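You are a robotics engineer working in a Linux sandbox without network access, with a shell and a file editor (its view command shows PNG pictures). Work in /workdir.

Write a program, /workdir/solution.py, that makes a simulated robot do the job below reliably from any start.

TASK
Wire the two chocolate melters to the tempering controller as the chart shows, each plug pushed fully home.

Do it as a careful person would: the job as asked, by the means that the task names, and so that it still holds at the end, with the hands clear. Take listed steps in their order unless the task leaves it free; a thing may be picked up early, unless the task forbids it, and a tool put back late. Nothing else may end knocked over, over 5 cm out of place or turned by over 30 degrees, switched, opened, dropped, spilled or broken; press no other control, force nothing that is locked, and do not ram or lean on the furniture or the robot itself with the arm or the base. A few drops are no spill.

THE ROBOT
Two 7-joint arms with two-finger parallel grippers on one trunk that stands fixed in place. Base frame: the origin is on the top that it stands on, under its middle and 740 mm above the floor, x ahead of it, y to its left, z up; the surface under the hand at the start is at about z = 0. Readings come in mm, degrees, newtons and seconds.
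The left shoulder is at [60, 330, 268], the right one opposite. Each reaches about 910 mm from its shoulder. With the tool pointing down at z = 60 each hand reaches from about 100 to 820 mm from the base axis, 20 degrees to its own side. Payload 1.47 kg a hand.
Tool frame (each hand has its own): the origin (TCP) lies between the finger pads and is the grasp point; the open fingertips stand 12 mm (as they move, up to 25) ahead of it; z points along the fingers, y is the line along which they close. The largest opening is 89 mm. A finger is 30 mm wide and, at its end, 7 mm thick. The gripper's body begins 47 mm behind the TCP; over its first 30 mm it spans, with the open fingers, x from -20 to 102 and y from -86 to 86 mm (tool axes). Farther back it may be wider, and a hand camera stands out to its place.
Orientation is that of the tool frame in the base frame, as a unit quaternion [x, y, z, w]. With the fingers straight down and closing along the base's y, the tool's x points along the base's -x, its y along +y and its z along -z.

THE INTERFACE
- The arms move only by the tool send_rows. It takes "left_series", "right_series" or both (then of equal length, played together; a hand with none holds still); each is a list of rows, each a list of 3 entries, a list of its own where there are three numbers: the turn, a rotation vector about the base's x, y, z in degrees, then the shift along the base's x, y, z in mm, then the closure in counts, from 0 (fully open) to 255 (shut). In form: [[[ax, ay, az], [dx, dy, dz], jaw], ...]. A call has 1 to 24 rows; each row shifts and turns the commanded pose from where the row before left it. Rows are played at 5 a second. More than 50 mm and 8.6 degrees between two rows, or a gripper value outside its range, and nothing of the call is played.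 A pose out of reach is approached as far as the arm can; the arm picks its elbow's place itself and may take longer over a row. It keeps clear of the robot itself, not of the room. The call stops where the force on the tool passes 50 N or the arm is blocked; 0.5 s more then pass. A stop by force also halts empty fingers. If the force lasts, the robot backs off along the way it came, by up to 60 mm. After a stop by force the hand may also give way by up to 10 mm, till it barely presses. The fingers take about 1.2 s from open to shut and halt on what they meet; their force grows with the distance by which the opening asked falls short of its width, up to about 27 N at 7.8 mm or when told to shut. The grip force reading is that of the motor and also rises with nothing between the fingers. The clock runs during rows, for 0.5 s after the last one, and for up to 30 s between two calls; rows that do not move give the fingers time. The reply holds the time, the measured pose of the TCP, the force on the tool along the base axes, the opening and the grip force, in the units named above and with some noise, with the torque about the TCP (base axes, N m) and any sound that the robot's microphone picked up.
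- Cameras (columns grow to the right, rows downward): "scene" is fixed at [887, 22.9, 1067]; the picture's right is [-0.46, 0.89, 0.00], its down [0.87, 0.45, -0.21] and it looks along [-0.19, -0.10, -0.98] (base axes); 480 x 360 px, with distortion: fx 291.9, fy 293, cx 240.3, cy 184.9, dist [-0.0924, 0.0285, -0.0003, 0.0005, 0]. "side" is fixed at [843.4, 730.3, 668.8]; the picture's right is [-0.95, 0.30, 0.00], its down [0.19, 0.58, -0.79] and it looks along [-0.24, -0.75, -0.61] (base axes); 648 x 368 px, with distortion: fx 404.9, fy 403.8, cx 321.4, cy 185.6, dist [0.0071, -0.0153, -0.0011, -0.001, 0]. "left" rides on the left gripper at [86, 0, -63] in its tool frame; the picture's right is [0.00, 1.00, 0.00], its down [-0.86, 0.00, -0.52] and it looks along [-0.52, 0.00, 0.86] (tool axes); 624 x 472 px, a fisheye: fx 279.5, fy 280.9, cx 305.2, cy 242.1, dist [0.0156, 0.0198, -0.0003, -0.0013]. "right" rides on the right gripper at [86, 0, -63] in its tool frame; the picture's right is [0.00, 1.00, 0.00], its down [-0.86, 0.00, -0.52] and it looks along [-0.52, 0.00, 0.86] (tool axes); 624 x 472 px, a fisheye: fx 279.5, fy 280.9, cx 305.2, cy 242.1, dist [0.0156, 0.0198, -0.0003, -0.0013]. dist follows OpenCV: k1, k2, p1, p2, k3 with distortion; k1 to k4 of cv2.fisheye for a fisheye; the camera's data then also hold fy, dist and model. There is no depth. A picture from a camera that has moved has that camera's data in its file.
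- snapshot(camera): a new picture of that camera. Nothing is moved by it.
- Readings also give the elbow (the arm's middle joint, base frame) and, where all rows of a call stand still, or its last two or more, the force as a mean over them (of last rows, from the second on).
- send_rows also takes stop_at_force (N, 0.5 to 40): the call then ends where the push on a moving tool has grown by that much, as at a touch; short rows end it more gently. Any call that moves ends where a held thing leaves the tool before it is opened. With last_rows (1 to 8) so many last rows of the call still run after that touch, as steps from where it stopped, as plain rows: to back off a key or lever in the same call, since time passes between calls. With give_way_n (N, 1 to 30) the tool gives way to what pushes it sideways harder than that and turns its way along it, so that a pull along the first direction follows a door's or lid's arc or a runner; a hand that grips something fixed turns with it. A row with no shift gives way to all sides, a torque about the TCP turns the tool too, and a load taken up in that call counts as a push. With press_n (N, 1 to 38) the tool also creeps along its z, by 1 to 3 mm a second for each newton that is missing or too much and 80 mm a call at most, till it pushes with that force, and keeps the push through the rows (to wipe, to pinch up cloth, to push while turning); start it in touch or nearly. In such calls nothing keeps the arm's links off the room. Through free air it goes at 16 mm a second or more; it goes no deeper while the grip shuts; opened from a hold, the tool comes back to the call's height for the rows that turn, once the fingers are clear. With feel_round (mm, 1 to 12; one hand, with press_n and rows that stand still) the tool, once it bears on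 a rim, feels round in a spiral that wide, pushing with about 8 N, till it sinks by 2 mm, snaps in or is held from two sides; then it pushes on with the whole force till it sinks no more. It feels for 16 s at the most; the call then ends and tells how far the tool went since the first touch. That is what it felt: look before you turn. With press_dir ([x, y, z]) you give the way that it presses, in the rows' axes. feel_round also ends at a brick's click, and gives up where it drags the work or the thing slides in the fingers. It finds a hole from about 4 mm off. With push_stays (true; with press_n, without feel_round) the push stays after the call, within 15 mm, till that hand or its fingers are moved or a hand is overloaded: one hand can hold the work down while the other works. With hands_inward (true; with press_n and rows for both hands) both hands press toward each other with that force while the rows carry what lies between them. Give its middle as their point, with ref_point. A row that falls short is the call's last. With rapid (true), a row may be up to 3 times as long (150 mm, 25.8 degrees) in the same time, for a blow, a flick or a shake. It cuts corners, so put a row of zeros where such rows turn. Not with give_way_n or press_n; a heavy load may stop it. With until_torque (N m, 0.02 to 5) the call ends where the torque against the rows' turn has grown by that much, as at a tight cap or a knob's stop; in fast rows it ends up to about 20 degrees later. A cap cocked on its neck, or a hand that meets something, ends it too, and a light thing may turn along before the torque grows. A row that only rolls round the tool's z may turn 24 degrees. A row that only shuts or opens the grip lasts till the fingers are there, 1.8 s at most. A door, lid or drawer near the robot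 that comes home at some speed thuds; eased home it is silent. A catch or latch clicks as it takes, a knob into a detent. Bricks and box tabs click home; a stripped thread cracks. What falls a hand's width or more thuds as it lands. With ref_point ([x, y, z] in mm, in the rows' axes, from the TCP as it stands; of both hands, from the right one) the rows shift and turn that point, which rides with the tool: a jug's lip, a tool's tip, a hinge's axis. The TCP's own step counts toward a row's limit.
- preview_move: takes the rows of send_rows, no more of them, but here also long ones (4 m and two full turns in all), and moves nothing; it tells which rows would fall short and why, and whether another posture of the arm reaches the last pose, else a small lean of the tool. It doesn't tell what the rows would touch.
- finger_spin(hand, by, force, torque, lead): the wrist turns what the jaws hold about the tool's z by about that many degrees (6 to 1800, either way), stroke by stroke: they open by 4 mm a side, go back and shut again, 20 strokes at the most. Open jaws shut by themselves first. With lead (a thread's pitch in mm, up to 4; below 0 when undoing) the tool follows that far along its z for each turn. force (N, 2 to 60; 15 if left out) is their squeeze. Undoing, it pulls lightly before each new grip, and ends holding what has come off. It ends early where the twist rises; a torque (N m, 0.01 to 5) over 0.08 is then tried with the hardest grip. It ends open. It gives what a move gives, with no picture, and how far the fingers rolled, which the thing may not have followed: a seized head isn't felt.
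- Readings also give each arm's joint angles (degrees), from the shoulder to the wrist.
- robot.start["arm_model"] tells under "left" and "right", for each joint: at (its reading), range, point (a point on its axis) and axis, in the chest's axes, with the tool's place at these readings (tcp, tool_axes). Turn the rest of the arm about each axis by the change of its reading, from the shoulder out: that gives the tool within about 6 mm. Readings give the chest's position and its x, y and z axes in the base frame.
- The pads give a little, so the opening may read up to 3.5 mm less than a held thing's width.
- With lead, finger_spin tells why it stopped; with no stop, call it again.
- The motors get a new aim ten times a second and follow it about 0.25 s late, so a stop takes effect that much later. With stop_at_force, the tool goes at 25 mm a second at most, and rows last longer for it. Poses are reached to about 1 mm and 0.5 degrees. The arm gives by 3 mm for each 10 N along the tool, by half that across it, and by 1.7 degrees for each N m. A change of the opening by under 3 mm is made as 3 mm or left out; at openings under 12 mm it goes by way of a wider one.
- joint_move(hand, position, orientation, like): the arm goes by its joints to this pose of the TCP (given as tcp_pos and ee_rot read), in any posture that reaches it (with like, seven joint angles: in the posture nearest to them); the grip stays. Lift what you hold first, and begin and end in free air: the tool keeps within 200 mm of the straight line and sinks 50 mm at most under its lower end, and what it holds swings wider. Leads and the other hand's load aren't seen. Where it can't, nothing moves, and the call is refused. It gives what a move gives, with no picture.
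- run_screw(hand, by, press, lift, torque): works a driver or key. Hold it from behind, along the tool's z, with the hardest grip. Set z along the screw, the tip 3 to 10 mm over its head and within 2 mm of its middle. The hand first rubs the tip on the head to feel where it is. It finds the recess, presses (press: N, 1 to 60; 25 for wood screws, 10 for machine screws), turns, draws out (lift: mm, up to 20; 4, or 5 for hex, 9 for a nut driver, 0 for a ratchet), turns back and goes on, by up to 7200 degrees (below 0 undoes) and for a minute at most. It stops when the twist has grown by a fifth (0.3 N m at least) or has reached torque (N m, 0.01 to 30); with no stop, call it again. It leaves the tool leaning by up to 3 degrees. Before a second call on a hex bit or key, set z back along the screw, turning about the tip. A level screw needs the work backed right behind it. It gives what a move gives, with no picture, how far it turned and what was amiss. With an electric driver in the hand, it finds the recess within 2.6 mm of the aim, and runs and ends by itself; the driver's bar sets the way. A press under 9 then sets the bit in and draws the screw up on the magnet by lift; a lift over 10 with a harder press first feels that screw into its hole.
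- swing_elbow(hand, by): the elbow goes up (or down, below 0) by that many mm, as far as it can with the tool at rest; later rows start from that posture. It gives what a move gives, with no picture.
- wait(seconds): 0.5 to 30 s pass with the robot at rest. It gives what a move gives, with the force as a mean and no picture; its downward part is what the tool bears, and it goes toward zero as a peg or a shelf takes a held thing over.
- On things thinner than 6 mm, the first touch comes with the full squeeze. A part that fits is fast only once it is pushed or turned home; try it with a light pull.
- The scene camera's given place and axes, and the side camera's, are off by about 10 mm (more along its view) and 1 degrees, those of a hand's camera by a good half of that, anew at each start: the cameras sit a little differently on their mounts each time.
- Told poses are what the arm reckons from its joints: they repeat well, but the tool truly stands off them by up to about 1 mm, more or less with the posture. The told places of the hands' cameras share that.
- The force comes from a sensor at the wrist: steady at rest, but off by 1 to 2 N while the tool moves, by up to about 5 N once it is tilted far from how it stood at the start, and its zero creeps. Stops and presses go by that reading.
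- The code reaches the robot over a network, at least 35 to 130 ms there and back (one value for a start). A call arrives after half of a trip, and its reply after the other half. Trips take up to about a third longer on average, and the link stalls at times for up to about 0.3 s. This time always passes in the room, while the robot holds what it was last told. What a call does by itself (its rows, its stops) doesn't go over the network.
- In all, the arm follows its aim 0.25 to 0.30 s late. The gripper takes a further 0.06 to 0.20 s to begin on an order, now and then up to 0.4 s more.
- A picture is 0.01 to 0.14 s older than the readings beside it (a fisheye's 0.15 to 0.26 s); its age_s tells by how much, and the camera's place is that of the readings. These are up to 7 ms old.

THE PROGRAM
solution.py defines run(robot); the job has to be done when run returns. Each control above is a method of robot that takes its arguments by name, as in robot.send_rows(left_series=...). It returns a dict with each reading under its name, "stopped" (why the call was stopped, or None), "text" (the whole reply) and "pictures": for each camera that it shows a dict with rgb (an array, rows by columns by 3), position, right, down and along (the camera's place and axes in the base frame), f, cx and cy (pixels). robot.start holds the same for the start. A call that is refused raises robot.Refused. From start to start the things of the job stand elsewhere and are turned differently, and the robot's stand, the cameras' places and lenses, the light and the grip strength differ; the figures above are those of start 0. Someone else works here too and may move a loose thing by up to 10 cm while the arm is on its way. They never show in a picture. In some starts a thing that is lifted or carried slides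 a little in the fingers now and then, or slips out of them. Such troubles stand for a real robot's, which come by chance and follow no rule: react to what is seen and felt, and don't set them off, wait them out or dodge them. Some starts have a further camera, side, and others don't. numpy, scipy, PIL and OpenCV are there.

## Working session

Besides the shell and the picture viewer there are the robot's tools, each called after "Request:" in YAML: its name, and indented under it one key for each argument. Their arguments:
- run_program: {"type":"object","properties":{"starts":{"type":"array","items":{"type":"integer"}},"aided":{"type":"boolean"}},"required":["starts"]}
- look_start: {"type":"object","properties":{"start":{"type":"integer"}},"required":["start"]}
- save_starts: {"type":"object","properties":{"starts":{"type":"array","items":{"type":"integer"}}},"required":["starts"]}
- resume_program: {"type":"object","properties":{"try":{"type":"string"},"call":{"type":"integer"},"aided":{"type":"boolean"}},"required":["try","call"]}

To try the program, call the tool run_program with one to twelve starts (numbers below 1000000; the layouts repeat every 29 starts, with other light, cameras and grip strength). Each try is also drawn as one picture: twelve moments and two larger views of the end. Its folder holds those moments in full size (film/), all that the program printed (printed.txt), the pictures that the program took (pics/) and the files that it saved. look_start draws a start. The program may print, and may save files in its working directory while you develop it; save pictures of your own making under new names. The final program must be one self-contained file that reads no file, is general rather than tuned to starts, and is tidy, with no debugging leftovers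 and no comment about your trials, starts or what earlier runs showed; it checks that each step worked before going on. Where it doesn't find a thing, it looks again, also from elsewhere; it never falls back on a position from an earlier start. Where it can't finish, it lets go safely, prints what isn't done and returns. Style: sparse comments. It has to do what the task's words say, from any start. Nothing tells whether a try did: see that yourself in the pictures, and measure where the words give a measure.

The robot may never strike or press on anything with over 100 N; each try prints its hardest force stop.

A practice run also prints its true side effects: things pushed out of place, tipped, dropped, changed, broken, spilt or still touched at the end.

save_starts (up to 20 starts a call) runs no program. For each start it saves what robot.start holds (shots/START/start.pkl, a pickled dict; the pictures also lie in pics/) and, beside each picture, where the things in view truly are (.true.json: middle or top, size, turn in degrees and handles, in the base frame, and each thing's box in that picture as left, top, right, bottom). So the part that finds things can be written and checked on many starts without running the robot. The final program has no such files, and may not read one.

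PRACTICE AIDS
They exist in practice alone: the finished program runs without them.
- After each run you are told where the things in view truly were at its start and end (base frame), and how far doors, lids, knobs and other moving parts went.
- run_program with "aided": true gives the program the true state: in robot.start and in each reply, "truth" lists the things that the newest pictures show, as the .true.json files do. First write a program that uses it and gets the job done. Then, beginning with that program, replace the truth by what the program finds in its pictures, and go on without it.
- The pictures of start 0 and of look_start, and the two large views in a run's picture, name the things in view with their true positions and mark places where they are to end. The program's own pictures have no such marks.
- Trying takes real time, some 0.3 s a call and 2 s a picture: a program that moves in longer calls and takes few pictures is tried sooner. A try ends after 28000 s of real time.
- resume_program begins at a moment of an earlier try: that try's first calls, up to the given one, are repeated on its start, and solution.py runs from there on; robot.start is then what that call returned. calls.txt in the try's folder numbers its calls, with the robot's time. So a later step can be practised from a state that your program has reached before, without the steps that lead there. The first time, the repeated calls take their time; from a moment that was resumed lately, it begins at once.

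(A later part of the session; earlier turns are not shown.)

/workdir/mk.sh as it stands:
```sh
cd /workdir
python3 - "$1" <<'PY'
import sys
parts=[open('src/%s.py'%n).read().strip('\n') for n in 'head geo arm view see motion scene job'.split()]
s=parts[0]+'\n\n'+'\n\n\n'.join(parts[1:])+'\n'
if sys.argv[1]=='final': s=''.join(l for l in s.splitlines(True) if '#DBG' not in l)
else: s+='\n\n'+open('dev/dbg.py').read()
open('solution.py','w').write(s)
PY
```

```bash
cd /workdir && cat src/view.py src/see.py
```

```text
# ---------------------------------------------------------------- pictures

def tint(rgb, colour):
    """How clearly each pixel has the colour of the red or the yellow parts: about 0.5 on them."""
    r, g, b = np.moveaxis(np.asarray(rgb, np.float32), -1, 0)
    if colour == "red":
        return (r - np.maximum(g, b) - 1.5 * np.maximum(g - b - 15, 0)) / (r + 70)
    return (np.minimum(r, g) - b - 1.5 * np.maximum(r - 1.3 * g, 0)) / (np.maximum(r, g) + 70)


class View:
    """A hand camera's picture. `mount` corrects the camera: shift (mm) and turn (degrees) in its own axes."""

    def __init__(self, pic, mount):
        self.pic = pic
        self.rgb = pic["rgb"].astype(np.float32)
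        self.maps = {colour: np.maximum(tint(self.rgb, colour), 0) for colour in PLUGS}
        self.wide_maps = {colour: ndimage.maximum_filter(image, 3) for colour, image in self.maps.items()}
        self.told_axes = Rotation.from_matrix(np.array([pic["right"], pic["down"], pic["along"]])).as_matrix()
        self.set_mount(mount)

    def set_mount(self, mount):
        self.pos = np.array(self.pic["position"]) + mount[:3] @ self.told_axes
        self.axes = turn(np.radians(mount[3:6])) @ self.told_axes

    def project(self, points):
        pic, d = self.pic, self.pic["dist"]
        c = (points - self.pos) @ self.axes.T
        r = np.hypot(c[..., 0], c[..., 1]) + 1e-9
        angle = np.minimum(np.arctan2(r, c[..., 2]), 1.5)
        s = angle ** 2
        k = angle * (1 + s * (d[0] + s * (d[1] + s * (d[2] + s * d[3])))) / r
        return np.stack([pic["f"] * c[..., 0] * k + pic["cx"], pic["fy"] * c[..., 1] * k + pic["cy"]], -1)

    def sees(self, points):
        u, v = np.moveaxis(self.project(points), -1, 0)
        rows, cols = self.rgb.shape[:2]
        in_circle = np.hypot(u - self.pic["cx"], v - self.pic["cy"]) < 1.08 * self.pic["f"]
        return (u > 2) & (u < cols - 3) & (v > 2) & (v < rows - 3) & in_circle

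    def sees_past_fingers(self, points):
        return self.sees(points) & (self.project(points)[..., 1] < self.pic["cy"] + 0.15 * self.pic["f"])

    def hidden(self, points, blocks):
        """Which points lie in or behind one of the blocks."""
        sights = points + np.multiply.outer(np.linspace(0, 0.8, 50), self.pos - points)
        return block_gaps(sights, blocks).min(0) < 4

    def sample(self, image, points):
        pixels = self.project(points)
        return ndimage.map_coordinates(image, [pixels[..., 1], pixels[..., 0]], order=1)

    def tint(self, colour, points):
        return self.sample(self.maps[colour], points)

    def colours(self, points):
        return np.stack([self.sample(self.rgb[..., k], points) for k in range(3)], -1)

    def onto_level(self, points, z):
        """Where the sight lines through the points meet a level plane."""
        rays = points - self.pos
        return self.pos + rays * (z - self.pos[2]) / rays[..., 2:]
# ---------------------------------------------------------------- the chart

def on_chart(along, drop):
    along, drop = np.broadcast_arrays(along, drop)
    lean = np.radians(CHART_LEAN)
    return np.stack([drop * np.sin(lean) - 63, along, 379 - drop * np.cos(lean)], -1)


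def socket_colour(socket):
    return BOXES[socket[0]]["colours"][socket[1]]


def find_chart(views, guess=None):
    """Pose of the chart from its row of coloured dots, and how well it fits."""
    def score(poses):
        total = 0
        for socket, along in CHART_DOTS.items():
            line = on_chart(along + np.array([-2, 2, -2, 2, 0, 0]), CHART_DOT_DROP + np.array([-3, -3, 3, 3, 18, 34]))
            beside = on_chart(along + np.array([-13, 13, 0, 0]), CHART_DOT_DROP + np.array([0, 0, -12, -20]))
            for view in views:
                total = total + (view.tint(socket_colour(socket), place(line, poses)).mean(-1)
                                 - view.tint(socket_colour(socket), place(beside, poses)).mean(-1))
        return total / len(CHART_DOTS) / len(views)

    if guess is None:
        poses = grid(np.arange(110, 380, 8), np.arange(-300, 301, 7), np.arange(-56, 57, 4)).reshape(-1, 3)
        guesses = poses[np.argsort(-score(poses))[:12]]
    else:
        guesses = [guess]
    return max((climb(score, pose, np.array([4, 4, 1.6]), 3) for pose in guesses), key=lambda found: found[1])


def read_chart(view, pose):
    """The pairs of sockets that the chart's lines join, and the strength of the faintest line."""
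    def line(a, b):
        share = np.linspace(0, 1, 16)
        depths = np.arange(30, 130, 2.0)[:, None]
        u, w = CHART_DOTS[a], CHART_DOTS[b]
        path = np.hstack([on_chart(u, CHART_DOT_DROP + depths * share), on_chart(w, CHART_DOT_DROP + depths * share),
                          on_chart(u + (w - u) * np.linspace(0, 1, 40), CHART_DOT_DROP + depths)])
        near = [view.tint(socket_colour(a), place(path + [0, dy, dz], pose)) for dy in (-3, 0, 3) for dz in (-3, 0, 3)]
        return np.percentile(np.max(near, 0), 12, axis=1).max()

    wiring, faintest = [], np.inf
    for colour in PLUGS:
        sockets = [socket for socket in CHART_DOTS if socket_colour(socket) == colour]
        melters = [socket for socket in sockets if socket[0] != "controller"]
        ways = [list(zip(melters, order)) for order in itertools.permutations(sorted(set(sockets) - set(melters)))]
        strengths = [min(line(a, b) for a, b in way) for way in ways]
        wiring += ways[int(np.argmax(strengths))]
        faintest = min(faintest, max(strengths) - min(strengths))
    return wiring, faintest


# ---------------------------------------------------------------- the boxes

def socket_point(name, index):
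    return np.array([BOXES[name]["depth"], BOXES[name]["sockets"][index], SOCKET_Z], float)


def box_block(name, pose):
    box = BOXES[name]
    return block(pose, [0, 0, box["height"] / 2], [box["depth"], box["width"], box["height"] / 2])


def face_circle(radius, degrees):
    angles = np.radians(degrees)
    return np.stack([0 * angles, np.cos(angles), np.sin(angles)], -1) * np.asarray(radius)[..., None]


def ring_strength(view, colour, centres):
    """Colour on the upper part of an upright ring, which no plug hides, against the colour round it."""
    on = view.tint(colour, centres[..., None, :] + face_circle(8.5, np.arange(-15, 200, 30)))
    off = view.tint(colour, centres[..., None, :] + face_circle(18.0, np.arange(0, 181, 30)))
    return np.sort(on, -1)[..., :5].mean(-1) - off.mean(-1)


def find_boxes(views, known=None):
    """Rough poses of the boxes from their rows of coloured rings; those that are not seen are left out."""
    cells = grid(np.arange(380, 720, 2.0), np.arange(-620, 620, 2.0), [SOCKET_Z])[:, :, 0]
    maps = {colour: ndimage.maximum_filter(np.max([ring_strength(view, colour, cells) for view in views], 0), 3)
            for colour in PLUGS}
    maps = {colour: ndimage.uniform_filter(strength, 3) for colour, strength in maps.items()}
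    found = {}
    for name, box in BOXES.items():
        best = (RING_SEEN, None)
        for yaw in np.arange(-44, 45, 2.0):
            steps = [np.rint(heading(yaw + 90)[:2] * (u - box["sockets"][0]) / 2).astype(int) for u in box["sockets"]]
            rings = np.array([np.roll(maps[c], -step, (0, 1)) for c, step in zip(box["colours"], steps)])
            score = (rings.mean(0) + rings.min(0)) / 2
            middles = cells[..., :2] - place(socket_point(name, 0), [0, 0, yaw])[:2]
            if known:
                score = score * (np.linalg.norm(middles - known[name][:2], axis=-1) < 140)
            cell = np.unravel_index(score.argmax(), score.shape)
            if score[cell] > best[0]:
                best = score[cell], np.r_[middles[cell], yaw]
        if best[1] is not None:
            found[name] = best[1]
            for index, colour in enumerate(box["colours"]):
                maps[colour][np.linalg.norm(cells - place(socket_point(name, index), best[1]), axis=-1) < 30] = 0
    if not known and len(found) == 3:
        found = name_melters(views, found)
    return found


def name_melters(views, found):
    """The melter with the darker face is the dark one."""
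    def brightness(name):
        spots = place(socket_point(name, 0) + grid([0], [-22, 22, 30], [-15, 0])[0].reshape(-1, 3), found[name])
        view = min(views, key=lambda v: np.linalg.norm(v.pos - spots[0]))
        return np.median(view.colours(spots))

    names = ["dark melter", "white melter"]
    named = {new: np.r_[place(socket_point(old, 0) - socket_point(new, 0), found[old])[:2], found[old][2]]
             for old, new in zip(sorted(names, key=brightness), names)}
    return {**found, **named}


def find_ring(view, colour, centre, yaw, reach):
    """The middle of a socket's ring in the picture, looked for within `reach` of a point; None if not clear."""
    steps = np.arange(-reach, reach + 1, 1.5)
    centres = place(grid([0], steps, steps)[0] + [0, 0, centre[2]], [*centre[:2], yaw])
    strength = ndimage.uniform_filter(ring_strength(view, colour, centres), 3)
    if strength.max() < RING_SEEN or not view.sees(centre):
        return None
    centre = centres[np.unravel_index(strength.argmax(), strength.shape)]
    angles, radii = np.arange(0, 360, 6), np.arange(5, 21, 0.25)
    for _ in range(3):
        spokes = place(face_circle(radii, angles[:, None]), [0, 0, yaw]) + centre
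        rgb = view.colours(spokes)
        inner = np.median(rgb[:30, (radii > 7) & (radii < 10)].reshape(-1, 3), 0)
        outer = np.median(rgb[:, (radii > 16) & (radii < 19)].reshape(-1, 3), 0)
        share = (rgb - outer) @ (inner - outer) / (np.sum((inner - outer) ** 2) + 1)
        edge = []
        for angle, s in zip(angles, share):
            hits = np.nonzero((s[10:-11] >= 0.5) & (s[11:-10] < 0.5))[0] + 10
            if len(hits) and abs(s[hits[0] - 10] - 1) < 0.35 and abs(s[hits[0] + 10]) < 0.3:
                i = hits[0]
                edge.append(face_circle(radii[i] + 0.25 * (s[i] - 0.5) / (s[i] - s[i + 1]), angle)[1:])
        if len(edge) < 22:
            return None
        fit = least_squares(lambda x: np.r_[np.linalg.norm(edge - x[:2], axis=1) - x[2], x[2] - RING_RADIUS],
                            [0, 0, RING_RADIUS], loss="cauchy", f_scale=0.4)
        centre = centre + place([0, *fit.x[:2]], [0, 0, yaw])
    good = abs(fit.x[2] - RING_RADIUS) < 1.3 and np.median(np.abs(fit.fun)) < 0.6
    return view.project(centre) if good else None


def sight_rings(views, poses, reach):
    sightings = []
    for view, (name, pose) in itertools.product(views, poses.items()):
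        for index, colour in enumerate(BOXES[name]["colours"]):
            centre = place(socket_point(name, index), pose)
            sight = view.pos - centre
            if np.linalg.norm(sight) < 430 and sight @ heading(pose[2]) > 0.25 * np.linalg.norm(sight):
                pixel = find_ring(view, colour, centre, pose[2], reach)
                if pixel is not None:
                    sightings.append((view, name, index, pixel))
    return sightings


def adjust(sightings, poses, cameras=()):
    """Fit the boxes' poses to the sightings of their rings, and the mounts of `cameras` (lists of views) too."""
    start = np.r_[np.ravel(list(poses.values())), np.zeros(6 * len(cameras))]
    slack = np.r_[np.tile([40, 40, 8], len(poses)), np.tile([20, 20, 20, 2, 2, 2], len(cameras))]

    def unpack(x):
        mounts = x[3 * len(poses):].reshape(-1, 6)
        for views, mount in zip(cameras, mounts):
            for view in views:
                view.set_mount(mount)
        return dict(zip(poses, x[:3 * len(poses)].reshape(-1, 3))), mounts

    def errors(x):
        now = unpack(x)[0]
        return np.concatenate([view.project(place(socket_point(name, index), now[name])) - pixel
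                               for view, name, index, pixel in sightings] + [(x - start) / slack])

    fit = least_squares(errors, least_squares(errors, start, loss="soft_l1").x, loss="cauchy", f_scale=1.0)
    return *unpack(fit.x), np.linalg.norm(fit.fun[:2 * len(sightings)].reshape(-1, 2), axis=1)


# ---------------------------------------------------------------- the leads

@dataclass(eq=False)
class Plug:
    """`pose` is that of the body's front, with x running back toward the cord."""
    colour: str
    pose: np.ndarray
    height: float
    quality: float = 1.0

    def at(self, back):
        return place(np.multiply.outer(back, [1.0, 0, 0]) + self.height * UP, self.pose)

    def distance(self, points):
        """From the plug's axis, seen from above."""
        x, y, _ = np.moveaxis(place(points - self.at(0), [0, 0, -self.pose[2]]), -1, 0)
        return np.hypot(x - np.clip(x, 0, TAIL - 8), y)


def fit_plug(view, colour, pose, height, step, rounds):
    """Fit the outline of a level plug to the picture."""
    r = PLUGS[colour]["radius"]
    sight = place(view.pos - [*pose[:2], height], [0, 0, -pose[2]])
    toward = sight * [0, 1, 1] / np.linalg.norm(sight[1:])
    across, back = np.cross([1, 0, 0], toward), np.array([1.0, 0, 0])
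    band = max(1.2, 1.3 * np.linalg.norm(sight) / view.pic["f"])
    flanks = [(s * back + side * r * across, side * across) for s in (5, 9, 13, 17, 21, 24) for side in (-1, 1)]
    front = [(r * (np.sign(sight[0]) * np.cos(a) * toward + np.sin(a) * across), -back) for a in np.linspace(-1, 1, 7)]
    edge, outward = np.moveaxis(np.array(flanks + front), 1, 0)
    inside = np.vstack([edge - band * outward, np.outer([12, 20, 31, 35, 39, 43], back)]) + height * UP
    outside = np.vstack([edge + band * outward, np.outer([-5, -7, -9, -11, -13, -15], back) + front[3][0]])

    def score(poses):
        return (view.tint(colour, place(inside, poses)).mean(-1)
                - view.tint(colour, place(outside + height * UP, poses)).mean(-1))

    return climb(score, pose, np.array([step, step, 2.5 * step]), rounds)


def refit_plug(view, colour, pose):
    """The plug that lies on the table near a guess; its quality is low for a mere tangle of cords."""
    r = PLUGS[colour]["radius"]
    pose, contrast = fit_plug(view, colour, pose, r, 1.4, 4)
    plug = Plug(colour, np.r_[pose[:2], wrap(pose[2])], r)
    body = view.tint(colour, place(grid(np.arange(3, BODY - 2), np.linspace(-0.6, 0.6, 5) * r, [r]), pose))
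    plug.quality = contrast / max(0.25, np.percentile(body, 90)) * (body > 0.55 * np.percentile(body, 90)).mean()
    return plug


def find_plugs(view, colour, blocks, centre, reach):
    """Plugs that lie on the table within `reach` of a point, clear of the blocks."""
    r, steps = PLUGS[colour]["radius"], np.arange(-reach, reach, 1.0)
    cells = grid(centre[0] + steps, centre[1] + steps, [r])[:, :, 0]
    top = view.tint(colour, cells) * view.sees(cells) * (cells[..., 0] > 330)
    solid = top > np.maximum(0.5 * ndimage.maximum_filter(top, 15), 0.16)
    thickness = ndimage.distance_transform_edt(ndimage.binary_closing(solid, np.ones((3, 3))))
    thickness = ndimage.gaussian_filter(thickness, 1.0)
    thick = thickness > 0.6 * r
    cells, thickness = cells[thick], thickness[thick] * ~view.hidden(cells[thick], blocks)
    plugs = []
    while thickness.any():
        middle = cells[thickness.argmax()]
        thickness[np.linalg.norm(cells - middle, axis=-1) < 11] = 0
        guesses = [np.r_[(middle - heading(yaw) * 14)[:2], yaw] for yaw in range(-180, 180, 24)]
        pose = max((fit_plug(view, colour, guess, r, 2.4, 1) for guess in guesses), key=lambda fit: fit[1])[0]
        plug = refit_plug(view, colour, pose)
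        if plug.quality > PLUG_SEEN and view.sees(plug.at(np.array([-8, TAIL + 8]))).all():
            plugs.append(plug)
            thickness[plug.distance(cells) < r + 1] = 0
    return distinct(plugs)


def distinct(plugs, merit=lambda plug: plug.quality):
    kept = []
    for plug in sorted(plugs, key=merit, reverse=True):
        if all(other.distance(plug.at(BODY / 2)) > 7 for other in kept):
            kept.append(plug)
    return kept


def trace_cord(view, plug, length):
    """Beam search along a cord from its plug. Yields the length so far, and the cost and path of each try."""
    ends = view.onto_level(plug.at(np.array([TAIL - 6, TAIL])), CORD_Z)
    paths, yaws = ends[None, 1:], np.arctan2(*(ends[1] - ends[0])[1::-1])[None]
    costs, bends = np.zeros(1), np.zeros(1)
    turns = np.radians([-30, -20, -12, -6, 0, 6, 12, 20, 30])
    for done in range(6, length, 6):
        old, bend = np.repeat(np.arange(len(costs)), len(turns)), np.tile(turns, len(costs))
        yaws = yaws[old] + bend
        step = 6 * np.c_[np.cos(yaws), np.sin(yaws), 0 * yaws]
        points = paths[old, -1] + step
        colour = (view.tint(plug.colour, points) + view.tint(plug.colour, points - step / 2)) / 2
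        miss = np.where(view.sees(points), np.clip(1 - colour / 0.33, 0, 1) ** 2, 0.5)
        costs = costs[old] + miss + 2.0 * bend ** 2 + 1.0 * (bend - bends[old]) ** 2
        order = np.argsort(costs)
        keys = np.rint(np.c_[points[:, :2] / 1.5, yaws / 0.15])[order] @ [1e7, 1e3, 1]
        keep = order[np.sort(np.unique(keys, return_index=True)[1])[:500]]
        paths = np.concatenate([paths[old[keep]], points[keep, None]], 1)
        yaws, bends, costs = yaws[keep], bend[keep], costs[keep]
        yield done, costs, paths


def link_costs(view, plug, others):
    """How poorly the picture shows a cord of the right length from a plug to each of the others."""
    tails = [view.onto_level(other.at(np.array([TAIL + 6, TAIL])), CORD_Z) for other in others]
    best = np.full(len(others), NO_LINK)
    for done, costs, paths in trace_cord(view, plug, int(CORD_LENGTH) + 60):
        for k, tail in enumerate(tails):
            astray = (np.linalg.norm(paths[:, -2:] - tail, axis=-1) ** 2).mean(1) / 25
            best[k] = min(best[k], (costs + astray).min() + ((done - CORD_LENGTH) / 22) ** 2)
    return best


def coloured(views, points):
    """Which points hold a piece of a lead: every view that sees them shows one colour there."""
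    seen = np.array([view.sees_past_fingers(points) for view in views])
    return np.any([np.all(~seen | [view.sample(view.wide_maps[colour], points) > 0.24 for view in views], 0)
                   for colour in PLUGS], 0) & seen.any(0)


def shows_plug(views, plug):
    """Whether most views show a plug's colour all along the rear of its body."""
    points = plug.at(np.arange(16, BODY + 3, 2.0))
    votes = [np.median(view.tint(plug.colour, points)) > 0.22 for view in views if view.sees_past_fingers(points).all()]
    return 2 * sum(votes) >= len(votes)
```

View /workdir/start0/pics/000_side.png

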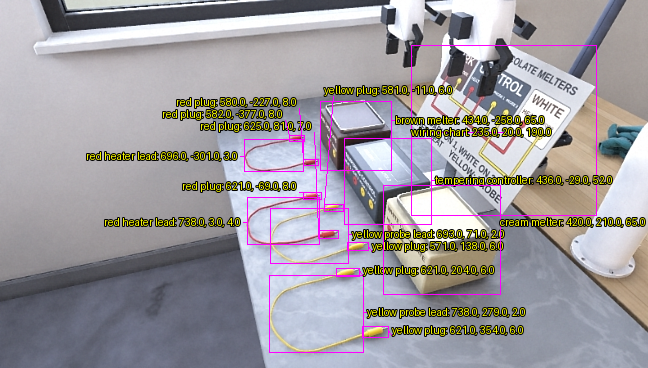

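```bash
cd /workdir && cat dev/dbg.py dev/env.py dev/plantest.py dev/mont.py; ls dev runs; bash mk.sh dev
```

```text
import time, pickle, traceback
np.set_printoptions(precision=1, suppress=True, linewidth=220)
DBG = dict(T=[], t0=time.time(), calls=0, log=[])
def debug(*a):
    s = " ".join("%.2f" % x if isinstance(x, (float, np.floating)) else str(x) for x in a)
    print(s)
def debug_call(link, name, k):
    r = link.state; DBG["calls"] += 1
    h = "left" if "left_series" in k or k.get("hand") == "left" else "right"
    extra = [l for l in r["text"].split("\n") if l.startswith("heard") or "leant" in l or "short" in l]
    if name == "wait": return
    open("trace.txt", "a").write("%d %s %s t%.0f %s F%s w%s q%s %s %s %s\n" % (DBG["calls"], name, h, r["time_s"], r[h + "_tcp_pos"], r[h + "_wrist_force"], r[h + "_width"], np.round(r[h + "_joint angles"]), {a: b for a, b in k.items() if a in ("stop_at_force", "press_n", "feel_round")}, (r["stopped"] or "")[:110], extra))
    if any("leant" in l or "thud" in l for l in extra) or r["stopped"] and "as was asked" not in r["stopped"] and "sank" not in r["stopped"]: print("  !!", name, h, r["time_s"], r["stopped"], extra)
def debug_start(job):
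    robot = job.link.robot; snap = robot.snapshot
    class R:
        def __getattr__(s, n): return getattr(robot, n)
        def snapshot(s, **k):
            r = snap(**k); DBG["calls"] += 1
            t = r.get("truth")
            if t is not None: DBG["T"] = DBG["T"][-1:] + [t["things"] if isinstance(t, dict) else t]
            p = dict(r["pictures"][k["camera"]]); p["rgb"] = cv2.imencode(".png", p["rgb"])[1]
            DBG["log"].append(dict(call=DBG["calls"], side=k["camera"], pic=p, truth=t, mount=[h.mount for h in job.hands if h.side == k["camera"]][0], boxes=dict(job.scene.boxes), entered=set(job.scene.entered)))
            return r
    job.link.robot = R()
def true_err(plug):
    best = None
    for T in DBG["T"]:
        for t in T:
            if t["name"] == plug.colour + " plug":
                d = np.array(t["centre"]) - plug.at({"red": 14.5, "yellow": 12}[plug.colour])
                if best is None or np.linalg.norm(d) < np.linalg.norm(best[:3]): best = np.r_[d, (t["yaw"] - 90 - plug.pose[2] + 90) % 180 - 90]
    return "" if best is None else "err %s" % best.round()
def debug_survey(scene):
    print("survey call", DBG["calls"], "views", len(scene.views), "home", len(scene.home), "entered", len(scene.entered), "real %.0f" % (time.time() - DBG["t0"]), "cpu %.0f" % time.process_time())
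    print("   ", " | ".join("%s%d %s" % (s[0][0], s[1], p.pose.round() if p else None) + (" BAD" + true_err(p) if p and DBG["T"] and np.abs(np.array(true_err(p)[5:-1].split() or [0], float)).max() > 5 else "") for s, p in scene.plugs.items()))
def debug_hover(scene, plug, seen):
    print("  hover", seen.pose, "q%.2f" % seen.quality, "moved", (seen.pose - plug.pose), true_err(seen))
def debug_end(job):
    print("END home", len(job.scene.home), "tries", sum(job.tries.values()), "calls", DBG["calls"], "t", job.link.state["time_s"], "real %.0f" % (time.time() - DBG["t0"]))
    pickle.dump(dict(log=DBG["log"]), open("log.pkl", "wb"))
import sys; sys.path.insert(0,'/workdir/dev')
from data import *
import layouts as L, time, os
for _n in ('head','geo','arm','view','see'):
    if os.path.exists(f'/workdir/src/{_n}.py'): exec(open(f'/workdir/src/{_n}.py').read())
np.set_printoptions(precision=1,suppress=True,linewidth=200)
def Rz(y): return turn([0,0,np.radians(y)])
def yawof(t): return t['yaw']%180-90
def one(T,k): return [t for t in T if k in t['name']][0]
def true_rings(T):
    out=[]
    for key,offs,dep,cols in(('brown',(13,65),80,'ry'),('controller',(-78,-26,26,78),70,'rryy'),('cream',(-65,-13),80,'ry')):
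        t=one(T,key)
        out+=[(np.array([*t['centre'][:2],0.])+Rz(yawof(t))@[dep,o,45],yawof(t),{'r':'red','y':'yellow'}[c]) for o,c in zip(offs,cols)]
    return out
def true_boxes(T): return {k:np.array([*one(T,w)['centre'][:2],yawof(one(T,w))],float) for k,w in(('controller','controller'),('dark melter','brown'),('white melter','cream'))}
def true_plugs(T):
    out=[]
    for t in T:
        if 'plug' in t['name']:
            c=t['name'].split()[0]; y=yawof(t); out.append((c,np.r_[(np.array(t['centre'])-heading(y)*{'red':14.5,'yellow':12}[c])[:2],y]))
    return out
import sys; sys.path.insert(0,'/workdir/dev')
exec(open('/workdir/dev/env.py').read()); exec(open('/workdir/solution.py').read())
debug=lambda *a:None
class Fake:
    Refused=KeyError
def setup(n):
    T=L.things(n); r=Fake(); r.start=L.start(n); j=Job(r); sc=j.scene
    if n in (20,21): T=load(f'011_start{n}')['T']
    sc.boxes=true_boxes(T); j.room.set_boxes(sc.boxes); c=one(T,'chart'); j.room.set_chart(np.array([*c['centre'][:2],yawof(c)]),0)
    sc.leads=[(('dark melter',0),('controller',0)),(('white melter',0),('controller',1)),(('dark melter',1),('controller',2)),(('white melter',1),('controller',3))]
    return j,T
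if __name__=='__main__':
  coloured=lambda views,p:np.zeros(p.shape[:-1],bool)
  for n in map(int,sys.argv[1:]):
    j,T=setup(n); sc=j.scene; line=[]; t0=time.time()
    for col in PLUGS:
        P=sorted([Plug(c,q,PLUGS[c]['radius']) for c,q in true_plugs(T) if c==col],key=lambda p:p.pose[1])
        S=[s for l in sc.leads if socket_colour(l[0])==col for s in sorted(l,key=lambda s:sc.seat(s).pose[1])]
        for p,s in zip(P,S):
            t1=time.time(); pl=Planner(sc,s); plan=pl.plan(p)
            line.append('NONE%s'%p.pose.round() if plan is None else plan.grip.hand.side[0]+'%d'%plan.gap+(('' if (plan.grip.back,plan.grip.lean,plan.grip.roll)==(23,3,0) else '(b%d l%d r%d)'%(plan.grip.back,plan.grip.lean,plan.grip.roll)) if plan.spot is None else '[%d,%d:l%d s%d->%s %.0fs]'%(*p.pose[:2],plan.grip.lean,plan.grip.skew,plan.spot.pose.round().astype(int),time.time()-t1)))
    print(n,' '.join(line),'%.0fs'%(time.time()-t0),flush=True)
import sys, cv2, numpy as np
def mont(files, out, cols=2, scale=1.0):
    ims=[cv2.imread(f) for f in files]
    ims=[cv2.resize(i,None,fx=scale,fy=scale,interpolation=cv2.INTER_CUBIC if scale>1 else cv2.INTER_AREA) for i in ims]
    h=max(i.shape[0] for i in ims); w=max(i.shape[1] for i in ims)
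    rows=(len(ims)+cols-1)//cols
    M=np.zeros((rows*h,cols*w,3),np.uint8)
    for k,i in enumerate(ims):
        M[(k//cols)*h:(k//cols)*h+i.shape[0],(k%cols)*w:(k%cols)*w+i.shape[1]]=i
    cv2.imwrite(out,M)
if __name__=='__main__':
    mont(sys.argv[4:],sys.argv[1],int(sys.argv[2]),float(sys.argv[3]))
dev:
base.py
cam.py
data.py
dbg.py
env.py
feas.py
kin.py
layouts.py
mkx.sh
model0.py
mont.py
plantest.py
xjob.py

runs:
003_start0
004_start0
005_start0
006_start0
007_start0
008_start0
009_start0
010_start0
011_start20
011_start21
011_start24
011_start25
011_start28
011_start3
012_start24
013_start0
```

Request:
run_program:
  starts: [0]
  aided: true

```text
start 0: the program ran to its end; ended at 913 s after 542 calls; force stops 1, the hardest at 50 N; side effects: none; picture: runs/014_start0/film.png
truly, at the start (base frame, mm): red heater lead middle [738.0, 3.0, 4.0]; red plug middle [621.0, -69.0, 8.0], turned 89.0 degrees; red plug middle [625.0, 81.0, 7.0], turned 88.0 degrees; yellow probe lead middle [738.0, 279.0, 2.0]; yellow plug middle [621.0, 204.0, 6.0], turned 90.0 degrees; yellow plug middle [621.0, 354.0, 6.0], turned 90.0 degrees; red heater lead middle [696.0, -301.0, 3.0]; red plug middle [582.0, -377.0, 8.0], turned 91.0 degrees; red plug middle [580.0, -227.0, 8.0], turned 91.0 degrees; yellow probe lead middle [693.0, 71.0, 2.0]; yellow plug middle [581.0, -11.0, 6.0], turned 94.0 degrees; yellow plug middle [571.0, 138.0, 6.0], turned 94.0 degrees; wiring chart middle [235.0, 20.0, 190.0], turned 90.0 degrees; brown melter middle [434.0, -258.0, 65.0], turned 88.0 degrees; tempering controller middle [436.0, -29.0, 52.0], turned 91.0 degrees; cream melter middle [420.0, 210.0, 65.0], turned 90.0 degrees
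truly, at the end (base frame, mm): red heater lead middle [626.0, 47.0, 22.0]; red plug middle [520.0, -53.0, 44.0], turned 91.0 degrees; red plug middle [515.0, 146.0, 46.0], turned 89.0 degrees; yellow probe lead middle [627.0, 120.0, 20.0]; yellow plug middle [517.0, 50.0, 45.0], turned 91.0 degrees; yellow plug middle [512.0, 198.0, 45.0], turned 90.0 degrees; red heater lead middle [638.0, -175.0, 20.0]; red plug middle [529.0, -249.0, 44.0], turned 88.0 degrees; red plug middle [521.0, -106.0, 44.0], turned 91.0 degrees; yellow probe lead middle [620.0, -81.0, 34.0]; yellow plug middle [529.0, -197.0, 45.0], turned 88.0 degrees; yellow plug middle [517.0, -2.0, 45.0], turned 91.0 degrees; brown melter middle [434.0, -258.0, 65.0], turned 88.0 degrees; cream melter middle [420.0, 210.0, 65.0], turned 90.0 degrees; tempering controller middle [435.0, -29.0, 52.0], turned 91.0 degrees
67.  6.]
  sorted red 2 of 2 [ 0.6 15.  15.1] [np.float64(0.8), np.float64(0.85)]
survey call 414 views 2 home 6 entered 6 real 1445 cpu 65
    w0 [594. -14.  37.] | c1 [606. -71.  -4.]
== ('white melter', 0) 677.10
  grip right 14 -8 -20 [594.4 -14.2  37.3] [549.9  74.4   0.2]
   way left 2 0 46 [ 130.   -2. -138.   99.   -1.   80.   -8.]
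   way right 2 0 0 [ 21.  32.  12.  96. -12.  45.  22.]
  hover [594.9 -15.4  36.6] q0.86 moved [ 0.5 -1.2 -0.8] err [-1. -0.  0. -2.]
  clutter 15
  grip right 4 -18 0 [594.9 -15.4  36.6] [549.9  74.4   0.2]
   way left 2 0 50 [ 122.   -2. -130.   99.   -1.   80.   -7.]
   way right 2 0 0 [ 11.  17.  20. 110.  -6.  36.  -3.]
  hover [594.4 -15.2  35.7] q0.88 moved [-0.5  0.2 -0.9] err [-0. -0.  0. -1.]
  clutter 0
   way left 2 0 0 [ 147.  -28. -122.   89.  -26.   72.   28.]
   way right 2 0 0 [11. 16. -5. 93.  1. 67.  6.]
  sorted red 2 of 2 [ 3.4 15.  15.3] [np.float64(0.82), np.float64(0.72)]
survey call 443 views 2 home 6 entered 6 real 1591 cpu 77
    w0 [543.  72.   8.] | c1 [605. -75.   5.]
== ('controller', 1) 730.20
  grip right 23 -8 0 [604.7 -74.5   5.1] None
   way left 2 0 48 [ 130.   -2. -138.   99.   -1.   80.   -8.]
   way right 2 0 0 [ 37.  30. -13.  99.   5.  44.  17.]
  hover [605.1 -75.2   6.9] q0.85 moved [ 0.4 -0.7  1.8] err [-0.  0.  0. -2.]
  clutter 0
  hold 39.00 39.00 9.25
   way left 3 5 0 [102. -36. -72. 152.  15.  16.  15.]
  touch 9.53 9.50
  felt 4.87 [ 4.9 -2.7 -1. ]
  pushed True 16.04 -0.13 [16.   1.4  1.4]
   way left 4 7 0 [ 154.  -24. -133.   90.  -20.   70.   24.]
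   way right 2 0 17 [ 23.  17. -19.  93.   6.  67.   3.]
  box moved controller [435.4 -27.7   1.8] [434.3 -28.9   1. ]
  sorted red 1 of 1 [ 0.1 15.   inf] [np.float64(0.72)]
survey call 496 views 2 home 7 entered 7 real 1880 cpu 85
    w0 [543.  73.  13.]
== ('white melter', 0) 828.30
  grip left 23 10 0 [542.8  73.1  12.9] None
   way right 2 0 19 [ 12.   4. -28.  96.   2.  80. -16.]
   way left 2 0 0 [ 168.  -44. -132.   89.  -26.   69.   53.]
  hover [543.1  72.8  12.4] q0.80 moved [ 0.4 -0.4 -0.4] err [-1.  0.  0.  1.]
  clutter 0
  hold 51.00 53.00 0.75
   way right 2 0 11 [ 40.   9.  16. 113.   8.  46.  50.]
  touch 7.81 9.50
  felt 3.80 [ 3.8 -2.7  2. ]
  pushed True 13.60 0.10 [13.6 -0.6  3. ]
   way left 2 0 0 [ 146.  -29. -121.   90.  -27.   73.   29.]
   way right 2 0 0 [12. 16. -6. 93.  1. 67.  5.]
survey call 542 views 2 home 8 entered 8 real 2102 cpu 88
    
END home 8 tries 11 calls 542 t 912.8 real 2102
```

View /workdir/runs/014_start0/film.png

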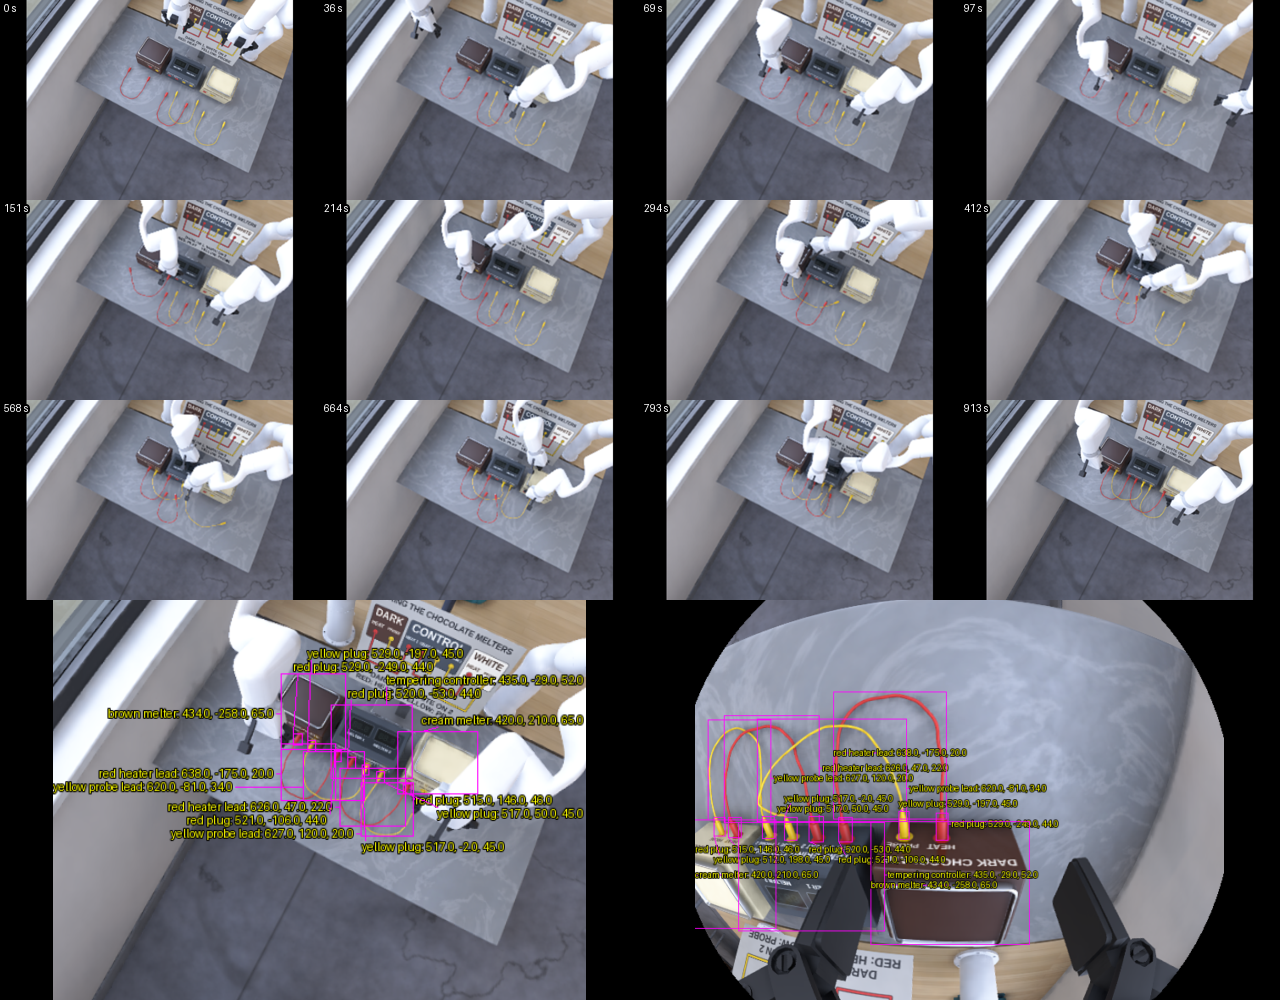

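```bash
cd /workdir && cat runs/014_start0/printed.txt | grep -v "   way" | cut -c1-260; ls runs/014_start0 runs/014_start0/film; ls runs/014_start0/pics | wc -l
```

```text
calibrated 56 0.17 [[-3.2 -2.8 -4.8 -0.6 -0.3  0.4]
 [-4.2  1.6 11.6  0.4 -0.5 -0. ]] {'controller': array([435.8, -29.6,   1.1]), 'dark melter': array([ 434.1, -258.2,   -1.6]), 'white melter': array([419.5, 210.1,   0.2])}
chart [235.   22.   -0.4] [(('dark melter', 0), ('controller', 0)), (('white melter', 0), ('controller', 1)), (('dark melter', 1), ('controller', 2)), (('white melter', 1), ('controller', 3))] 0.15
  sorted red 4 of 4 [16.7 23.2 23.5] [np.float64(0.77), np.float64(0.8), np.float64(0.75), np.float64(0.76)]
  sorted yellow 4 of 4 [19.9 24.  25.6] [np.float64(0.74), np.float64(0.68), np.float64(0.8), np.float64(0.68)]
survey call 59 views 2 home 0 entered 0 real 84 cpu 13
    d0 [ 568. -378.    3.] | c0 [ 566. -227.    1.] | w0 [611.  81.  -1.] | c1 [607. -69.  -1.] | d1 [569. -12.   4.] | c2 [560. 137.   4.] | w1 [608. 354.   0.] | c3 [609. 204.   1.]
== ('controller', 0) 70.50
  grip right 23 10 0 [ 566.1 -227.1    0.9] None
  hover [ 565.5 -227.5    1.8] q0.83 moved [-0.5 -0.3  0.9] err [-0.  0.  0. -1.]
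  clutter 0
  hold 46.00 63.00 5.00
  !! send_rows left 112.9 stopped in row 5 (left hand): the force on the tool passed its limit at 50 N (the readings are from after the stop); the commanded pose is now the measured one []
  touch 8.86 9.50
  felt 0.07 [0.1 0.2 0.1]
  pushed True 0.49 0.07 [ 0.5 -0.3  0. ]
  sorted red 3 of 3 [ 6.5 17.  19.5] [np.float64(0.81), np.float64(0.76), np.float64(0.76)]
  sorted yellow 4 of 4 [ 7.6 17.7 17.8] [np.float64(0.74), np.float64(0.69), np.float64(0.81), np.float64(0.67)]
survey call 99 views 2 home 1 entered 1 real 234 cpu 21
    d0 [ 570. -380.   39.] | w0 [611.  81.  -0.] | c1 [607. -69.   0.] | d1 [569. -11.   3.] | c2 [560. 137.   5.] | w1 [608. 354.   0.] | c3 [609. 204.   1.]
== ('dark melter', 0) 153.30
  grip right 23 3 0 [ 570.3 -380.1   39.4] None
  hover [ 569.9 -380.3   39.4] q0.84 moved [-0.4 -0.2  0. ] err [-1.  0.  0. -0.]
  clutter 0
  hold 45.00 47.00 5.00
  touch 9.47 9.50
  felt 5.75 [ 5.7  0.4 -1.2]
  pushed True 14.42 1.15 [14.4 -1.1  2. ]
  sorted red 2 of 2 [ 0.4 15.  15.2] [np.float64(0.8), np.float64(0.76)]
  sorted yellow 4 of 4 [ 6.9 17.5 17.6] [np.float64(0.74), np.float64(0.69), np.float64(0.8), np.float64(0.68)]
survey call 150 views 2 home 2 entered 2 real 386 cpu 27
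    w0 [611.  81.  -1.] | c1 [608. -69.  -1.] | d1 [569. -12.   4.] | c2 [560. 138.   4.] | w1 [608. 354.  -0.] | c3 [609. 204.   0.]
== ('dark melter', 1) 243.20
  grip right 23 10 0 [569.1 -11.6   4.2] None
  hover [570.6 -12.3   5.1] q0.71 moved [ 1.5 -0.7  0.9] err [-2.  0. -0. -1.]
  clutter 0
  hold 32.00 32.00 2.25
  touch 9.22 14.00
  pushed True 9.49 2.52 [9.5 0.3 0.7]
  sorted red 2 of 2 [ 0.7 15.  15.2] [np.float64(0.81), np.float64(0.73)]
  sorted yellow 3 of 3 [10.1 17.7 22.4] [np.float64(0.74), np.float64(0.69), np.float64(0.73)]
survey call 204 views 2 home 3 entered 3 real 576 cpu 31
    w0 [607.  72.  -3.] | c1 [607. -70.  -0.] | c2 [565. 143. -40.] | w1 [608. 354.  -0.] | c3 [609. 203.   2.]
== ('controller', 2) 326.90
  grip left 23 3 0 [565.  142.6 -40.2] None
  hover [566.  142.4 -41.1] q0.79 moved [ 1.1 -0.2 -0.9] err [-0.  0. -0.  0.]
  clutter 0
  hold 43.00 76.00 1.50
  touch 11.72 14.00
  felt 5.83 [ 5.8  0.2 -1.5]
  pushed True 18.11 -1.06 [18.1  0.7  3. ]
  sorted red 2 of 2 [ 2.8 15.  15.2] [np.float64(0.8), np.float64(0.86)]
  sorted yellow 2 of 2 [ 0.9 15.  15.2] [np.float64(0.74), np.float64(0.69)]
survey call 260 views 2 home 4 entered 4 real 862 cpu 40
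    w0 [597.  -3.  22.] | c1 [607. -69.  -2.] | w1 [608. 354.   0.] | c3 [609. 204.   1.]
== ('white melter', 0) 428.40
  grip right 14 -8 0 [597.3  -2.6  22.2] [550.   50.4   0.2]
  hover [599.   -3.3  24.9] q0.84 moved [ 1.7 -0.7  2.6] err [-1.  0.  0. -1.]
  clutter 11
  grip right 26 -8 -20 [599.   -3.3  24.9] [550.   50.4   0.2]
  hover [598.7  -3.2  25.3] q0.75 moved [-0.4  0.2  0.4] err [-1. -0.  0. -1.]
  clutter 4
white melter, socket 1: the fingers closed to 6.8 mm, not on the plug alone
  sorted red 2 of 2 [ 1.1 15.  15.1] [np.float64(0.8), np.float64(0.84)]
  sorted yellow 2 of 2 [ 0.8 15.  15.2] [np.float64(0.73), np.float64(0.68)]
survey call 286 views 2 home 4 entered 4 real 934 cpu 48
    w0 [578.  -2.  13.] | c1 [607. -69.  -6.] | w1 [608. 354.  -0.] | c3 [609. 204.   0.]
== ('white melter', 0) 466.80
  grip right 29 3 0 [578.4  -2.   13.3] None
  hover [579.7  -2.5  13.8] q0.45 moved [ 1.4 -0.5  0.4] err [-1.  0.  0. -1.]
  clutter 7
  grip right 14 -8 0 [579.7  -2.5  13.8] [549.9  74.4   0.2]
  hover [579.   -3.   14.6] q0.46 moved [-0.7 -0.5  0.9] err [-0.  0.  0. -2.]
  clutter 0
white melter, socket 1: the right hand did not get to [564.  74. 101.]: stopped in row 6 (right hand): the force on the tool changed by as much as was asked; the commanded pose now lies on the row's line, as far along as the tool got
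  box moved controller [435.8 -29.6   1.1] [435.4 -27.7   1.8]
  sorted red 2 of 2 [ 1.3 15.  15.2] [np.float64(0.8), np.float64(0.85)]
  sorted yellow 3 of 2 [ 2.6 15.2 15.4] [np.float64(0.7), np.float64(0.73), np.float64(0.3)]
survey call 315 views 2 home 4 entered 4 real 1051 cpu 55
    w0 [594. -15.  37.] | c1 [606. -71.  -4.] | w1 [608. 354.   0.] | c3 [609. 205.   0.]
== ('controller', 3) 510.10
  grip left 23 3 0 [608.9 204.5   0. ] None
  hover [609.4 203.7   1.8] q0.71 moved [ 0.5 -0.9  1.8] err [-0. -0. -0. -2.]
  clutter 0
  hold 43.00 69.00 5.00
  touch 13.77 14.00
  felt 6.56 [ 6.6 -0.2 -0.4]
  pushed True 8.47 2.27 [ 8.5 -0.7  0.7]
  sorted red 2 of 2 [ 0.6 15.  15.1] [np.float64(0.81), np.float64(0.85)]
  sorted yellow 2 of 1 [ 6.6 15.  35.2] [np.float64(0.71), np.float64(0.45)]
survey call 360 views 2 home 5 entered 5 real 1225 cpu 62
    w0 [595. -15.  38.] | c1 [607. -71.  -4.] | w1 [611. 360. -48.]
== ('white melter', 1) 584.70
  grip left 23 3 0 [610.6 359.6 -48.4] None
  hover [610.8 358.9 -47.6] q0.79 moved [ 0.2 -0.7  0.9] err [ 0.  1. -0.  1.]
  clutter 1
  hold 38.00 38.00 5.00
  touch 13.13 14.00
  felt 6.43 [ 6.4 -0.4  0.4]
  pushed True 18.90 -0.47 [18.9  0.5  1.9]
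  sorted red 2 of 2 [ 0.6 15.  15.1] [np.float64(0.8), np.float64(0.85)]
survey call 414 views 2 home 6 entered 6 real 1445 cpu 65
    w0 [594. -14.  37.] | c1 [606. -71.  -4.]
== ('white melter', 0) 677.10
  grip right 14 -8 -20 [594.4 -14.2  37.3] [549.9  74.4   0.2]
  hover [594.9 -15.4  36.6] q0.86 moved [ 0.5 -1.2 -0.8] err [-1. -0.  0. -2.]
  clutter 15
  grip right 4 -18 0 [594.9 -15.4  36.6] [549.9  74.4   0.2]
  hover [594.4 -15.2  35.7] q0.88 moved [-0.5  0.2 -0.9] err [-0. -0.  0. -1.]
  clutter 0
  sorted red 2 of 2 [ 3.4 15.  15.3] [np.float64(0.82), np.float64(0.72)]
survey call 443 views 2 home 6 entered 6 real 1591 cpu 77
    w0 [543.  72.   8.] | c1 [605. -75.   5.]
== ('controller', 1) 730.20
  grip right 23 -8 0 [604.7 -74.5   5.1] None
  hover [605.1 -75.2   6.9] q0.85 moved [ 0.4 -0.7  1.8] err [-0.  0.  0. -2.]
  clutter 0
  hold 39.00 39.00 9.25
  touch 9.53 9.50
  felt 4.87 [ 4.9 -2.7 -1. ]
  pushed True 16.04 -0.13 [16.   1.4  1.4]
  box moved controller [435.4 -27.7   1.8] [434.3 -28.9   1. ]
  sorted red 1 of 1 [ 0.1 15.   inf] [np.float64(0.72)]
survey call 496 views 2 home 7 entered 7 real 1880 cpu 85
    w0 [543.  73.  13.]
== ('white melter', 0) 828.30
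  grip left 23 10 0 [542.8  73.1  12.9] None
  hover [543.1  72.8  12.4] q0.80 moved [ 0.4 -0.4 -0.4] err [-1.  0.  0.  1.]
  clutter 0
  hold 51.00 53.00 0.75
  touch 7.81 9.50
  felt 3.80 [ 3.8 -2.7  2. ]
  pushed True 13.60 0.10 [13.6 -0.6  3. ]
survey call 542 views 2 home 8 entered 8 real 2102 cpu 88
    
END home 8 tries 11 calls 542 t 912.8 real 2102
runs/014_start0:
calls.txt
film
film.png
log.pkl
pics
printed.txt
solution.py
trace.txt

runs/014_start0/film:
00_0s.png
01_36s.png
02_69s.png
03_97s.png
04_151s.png
05_214s.png
06_294s.png
07_412s.png
08_568s.png
09_664s.png
10_793s.png
11_913s.png
108
```

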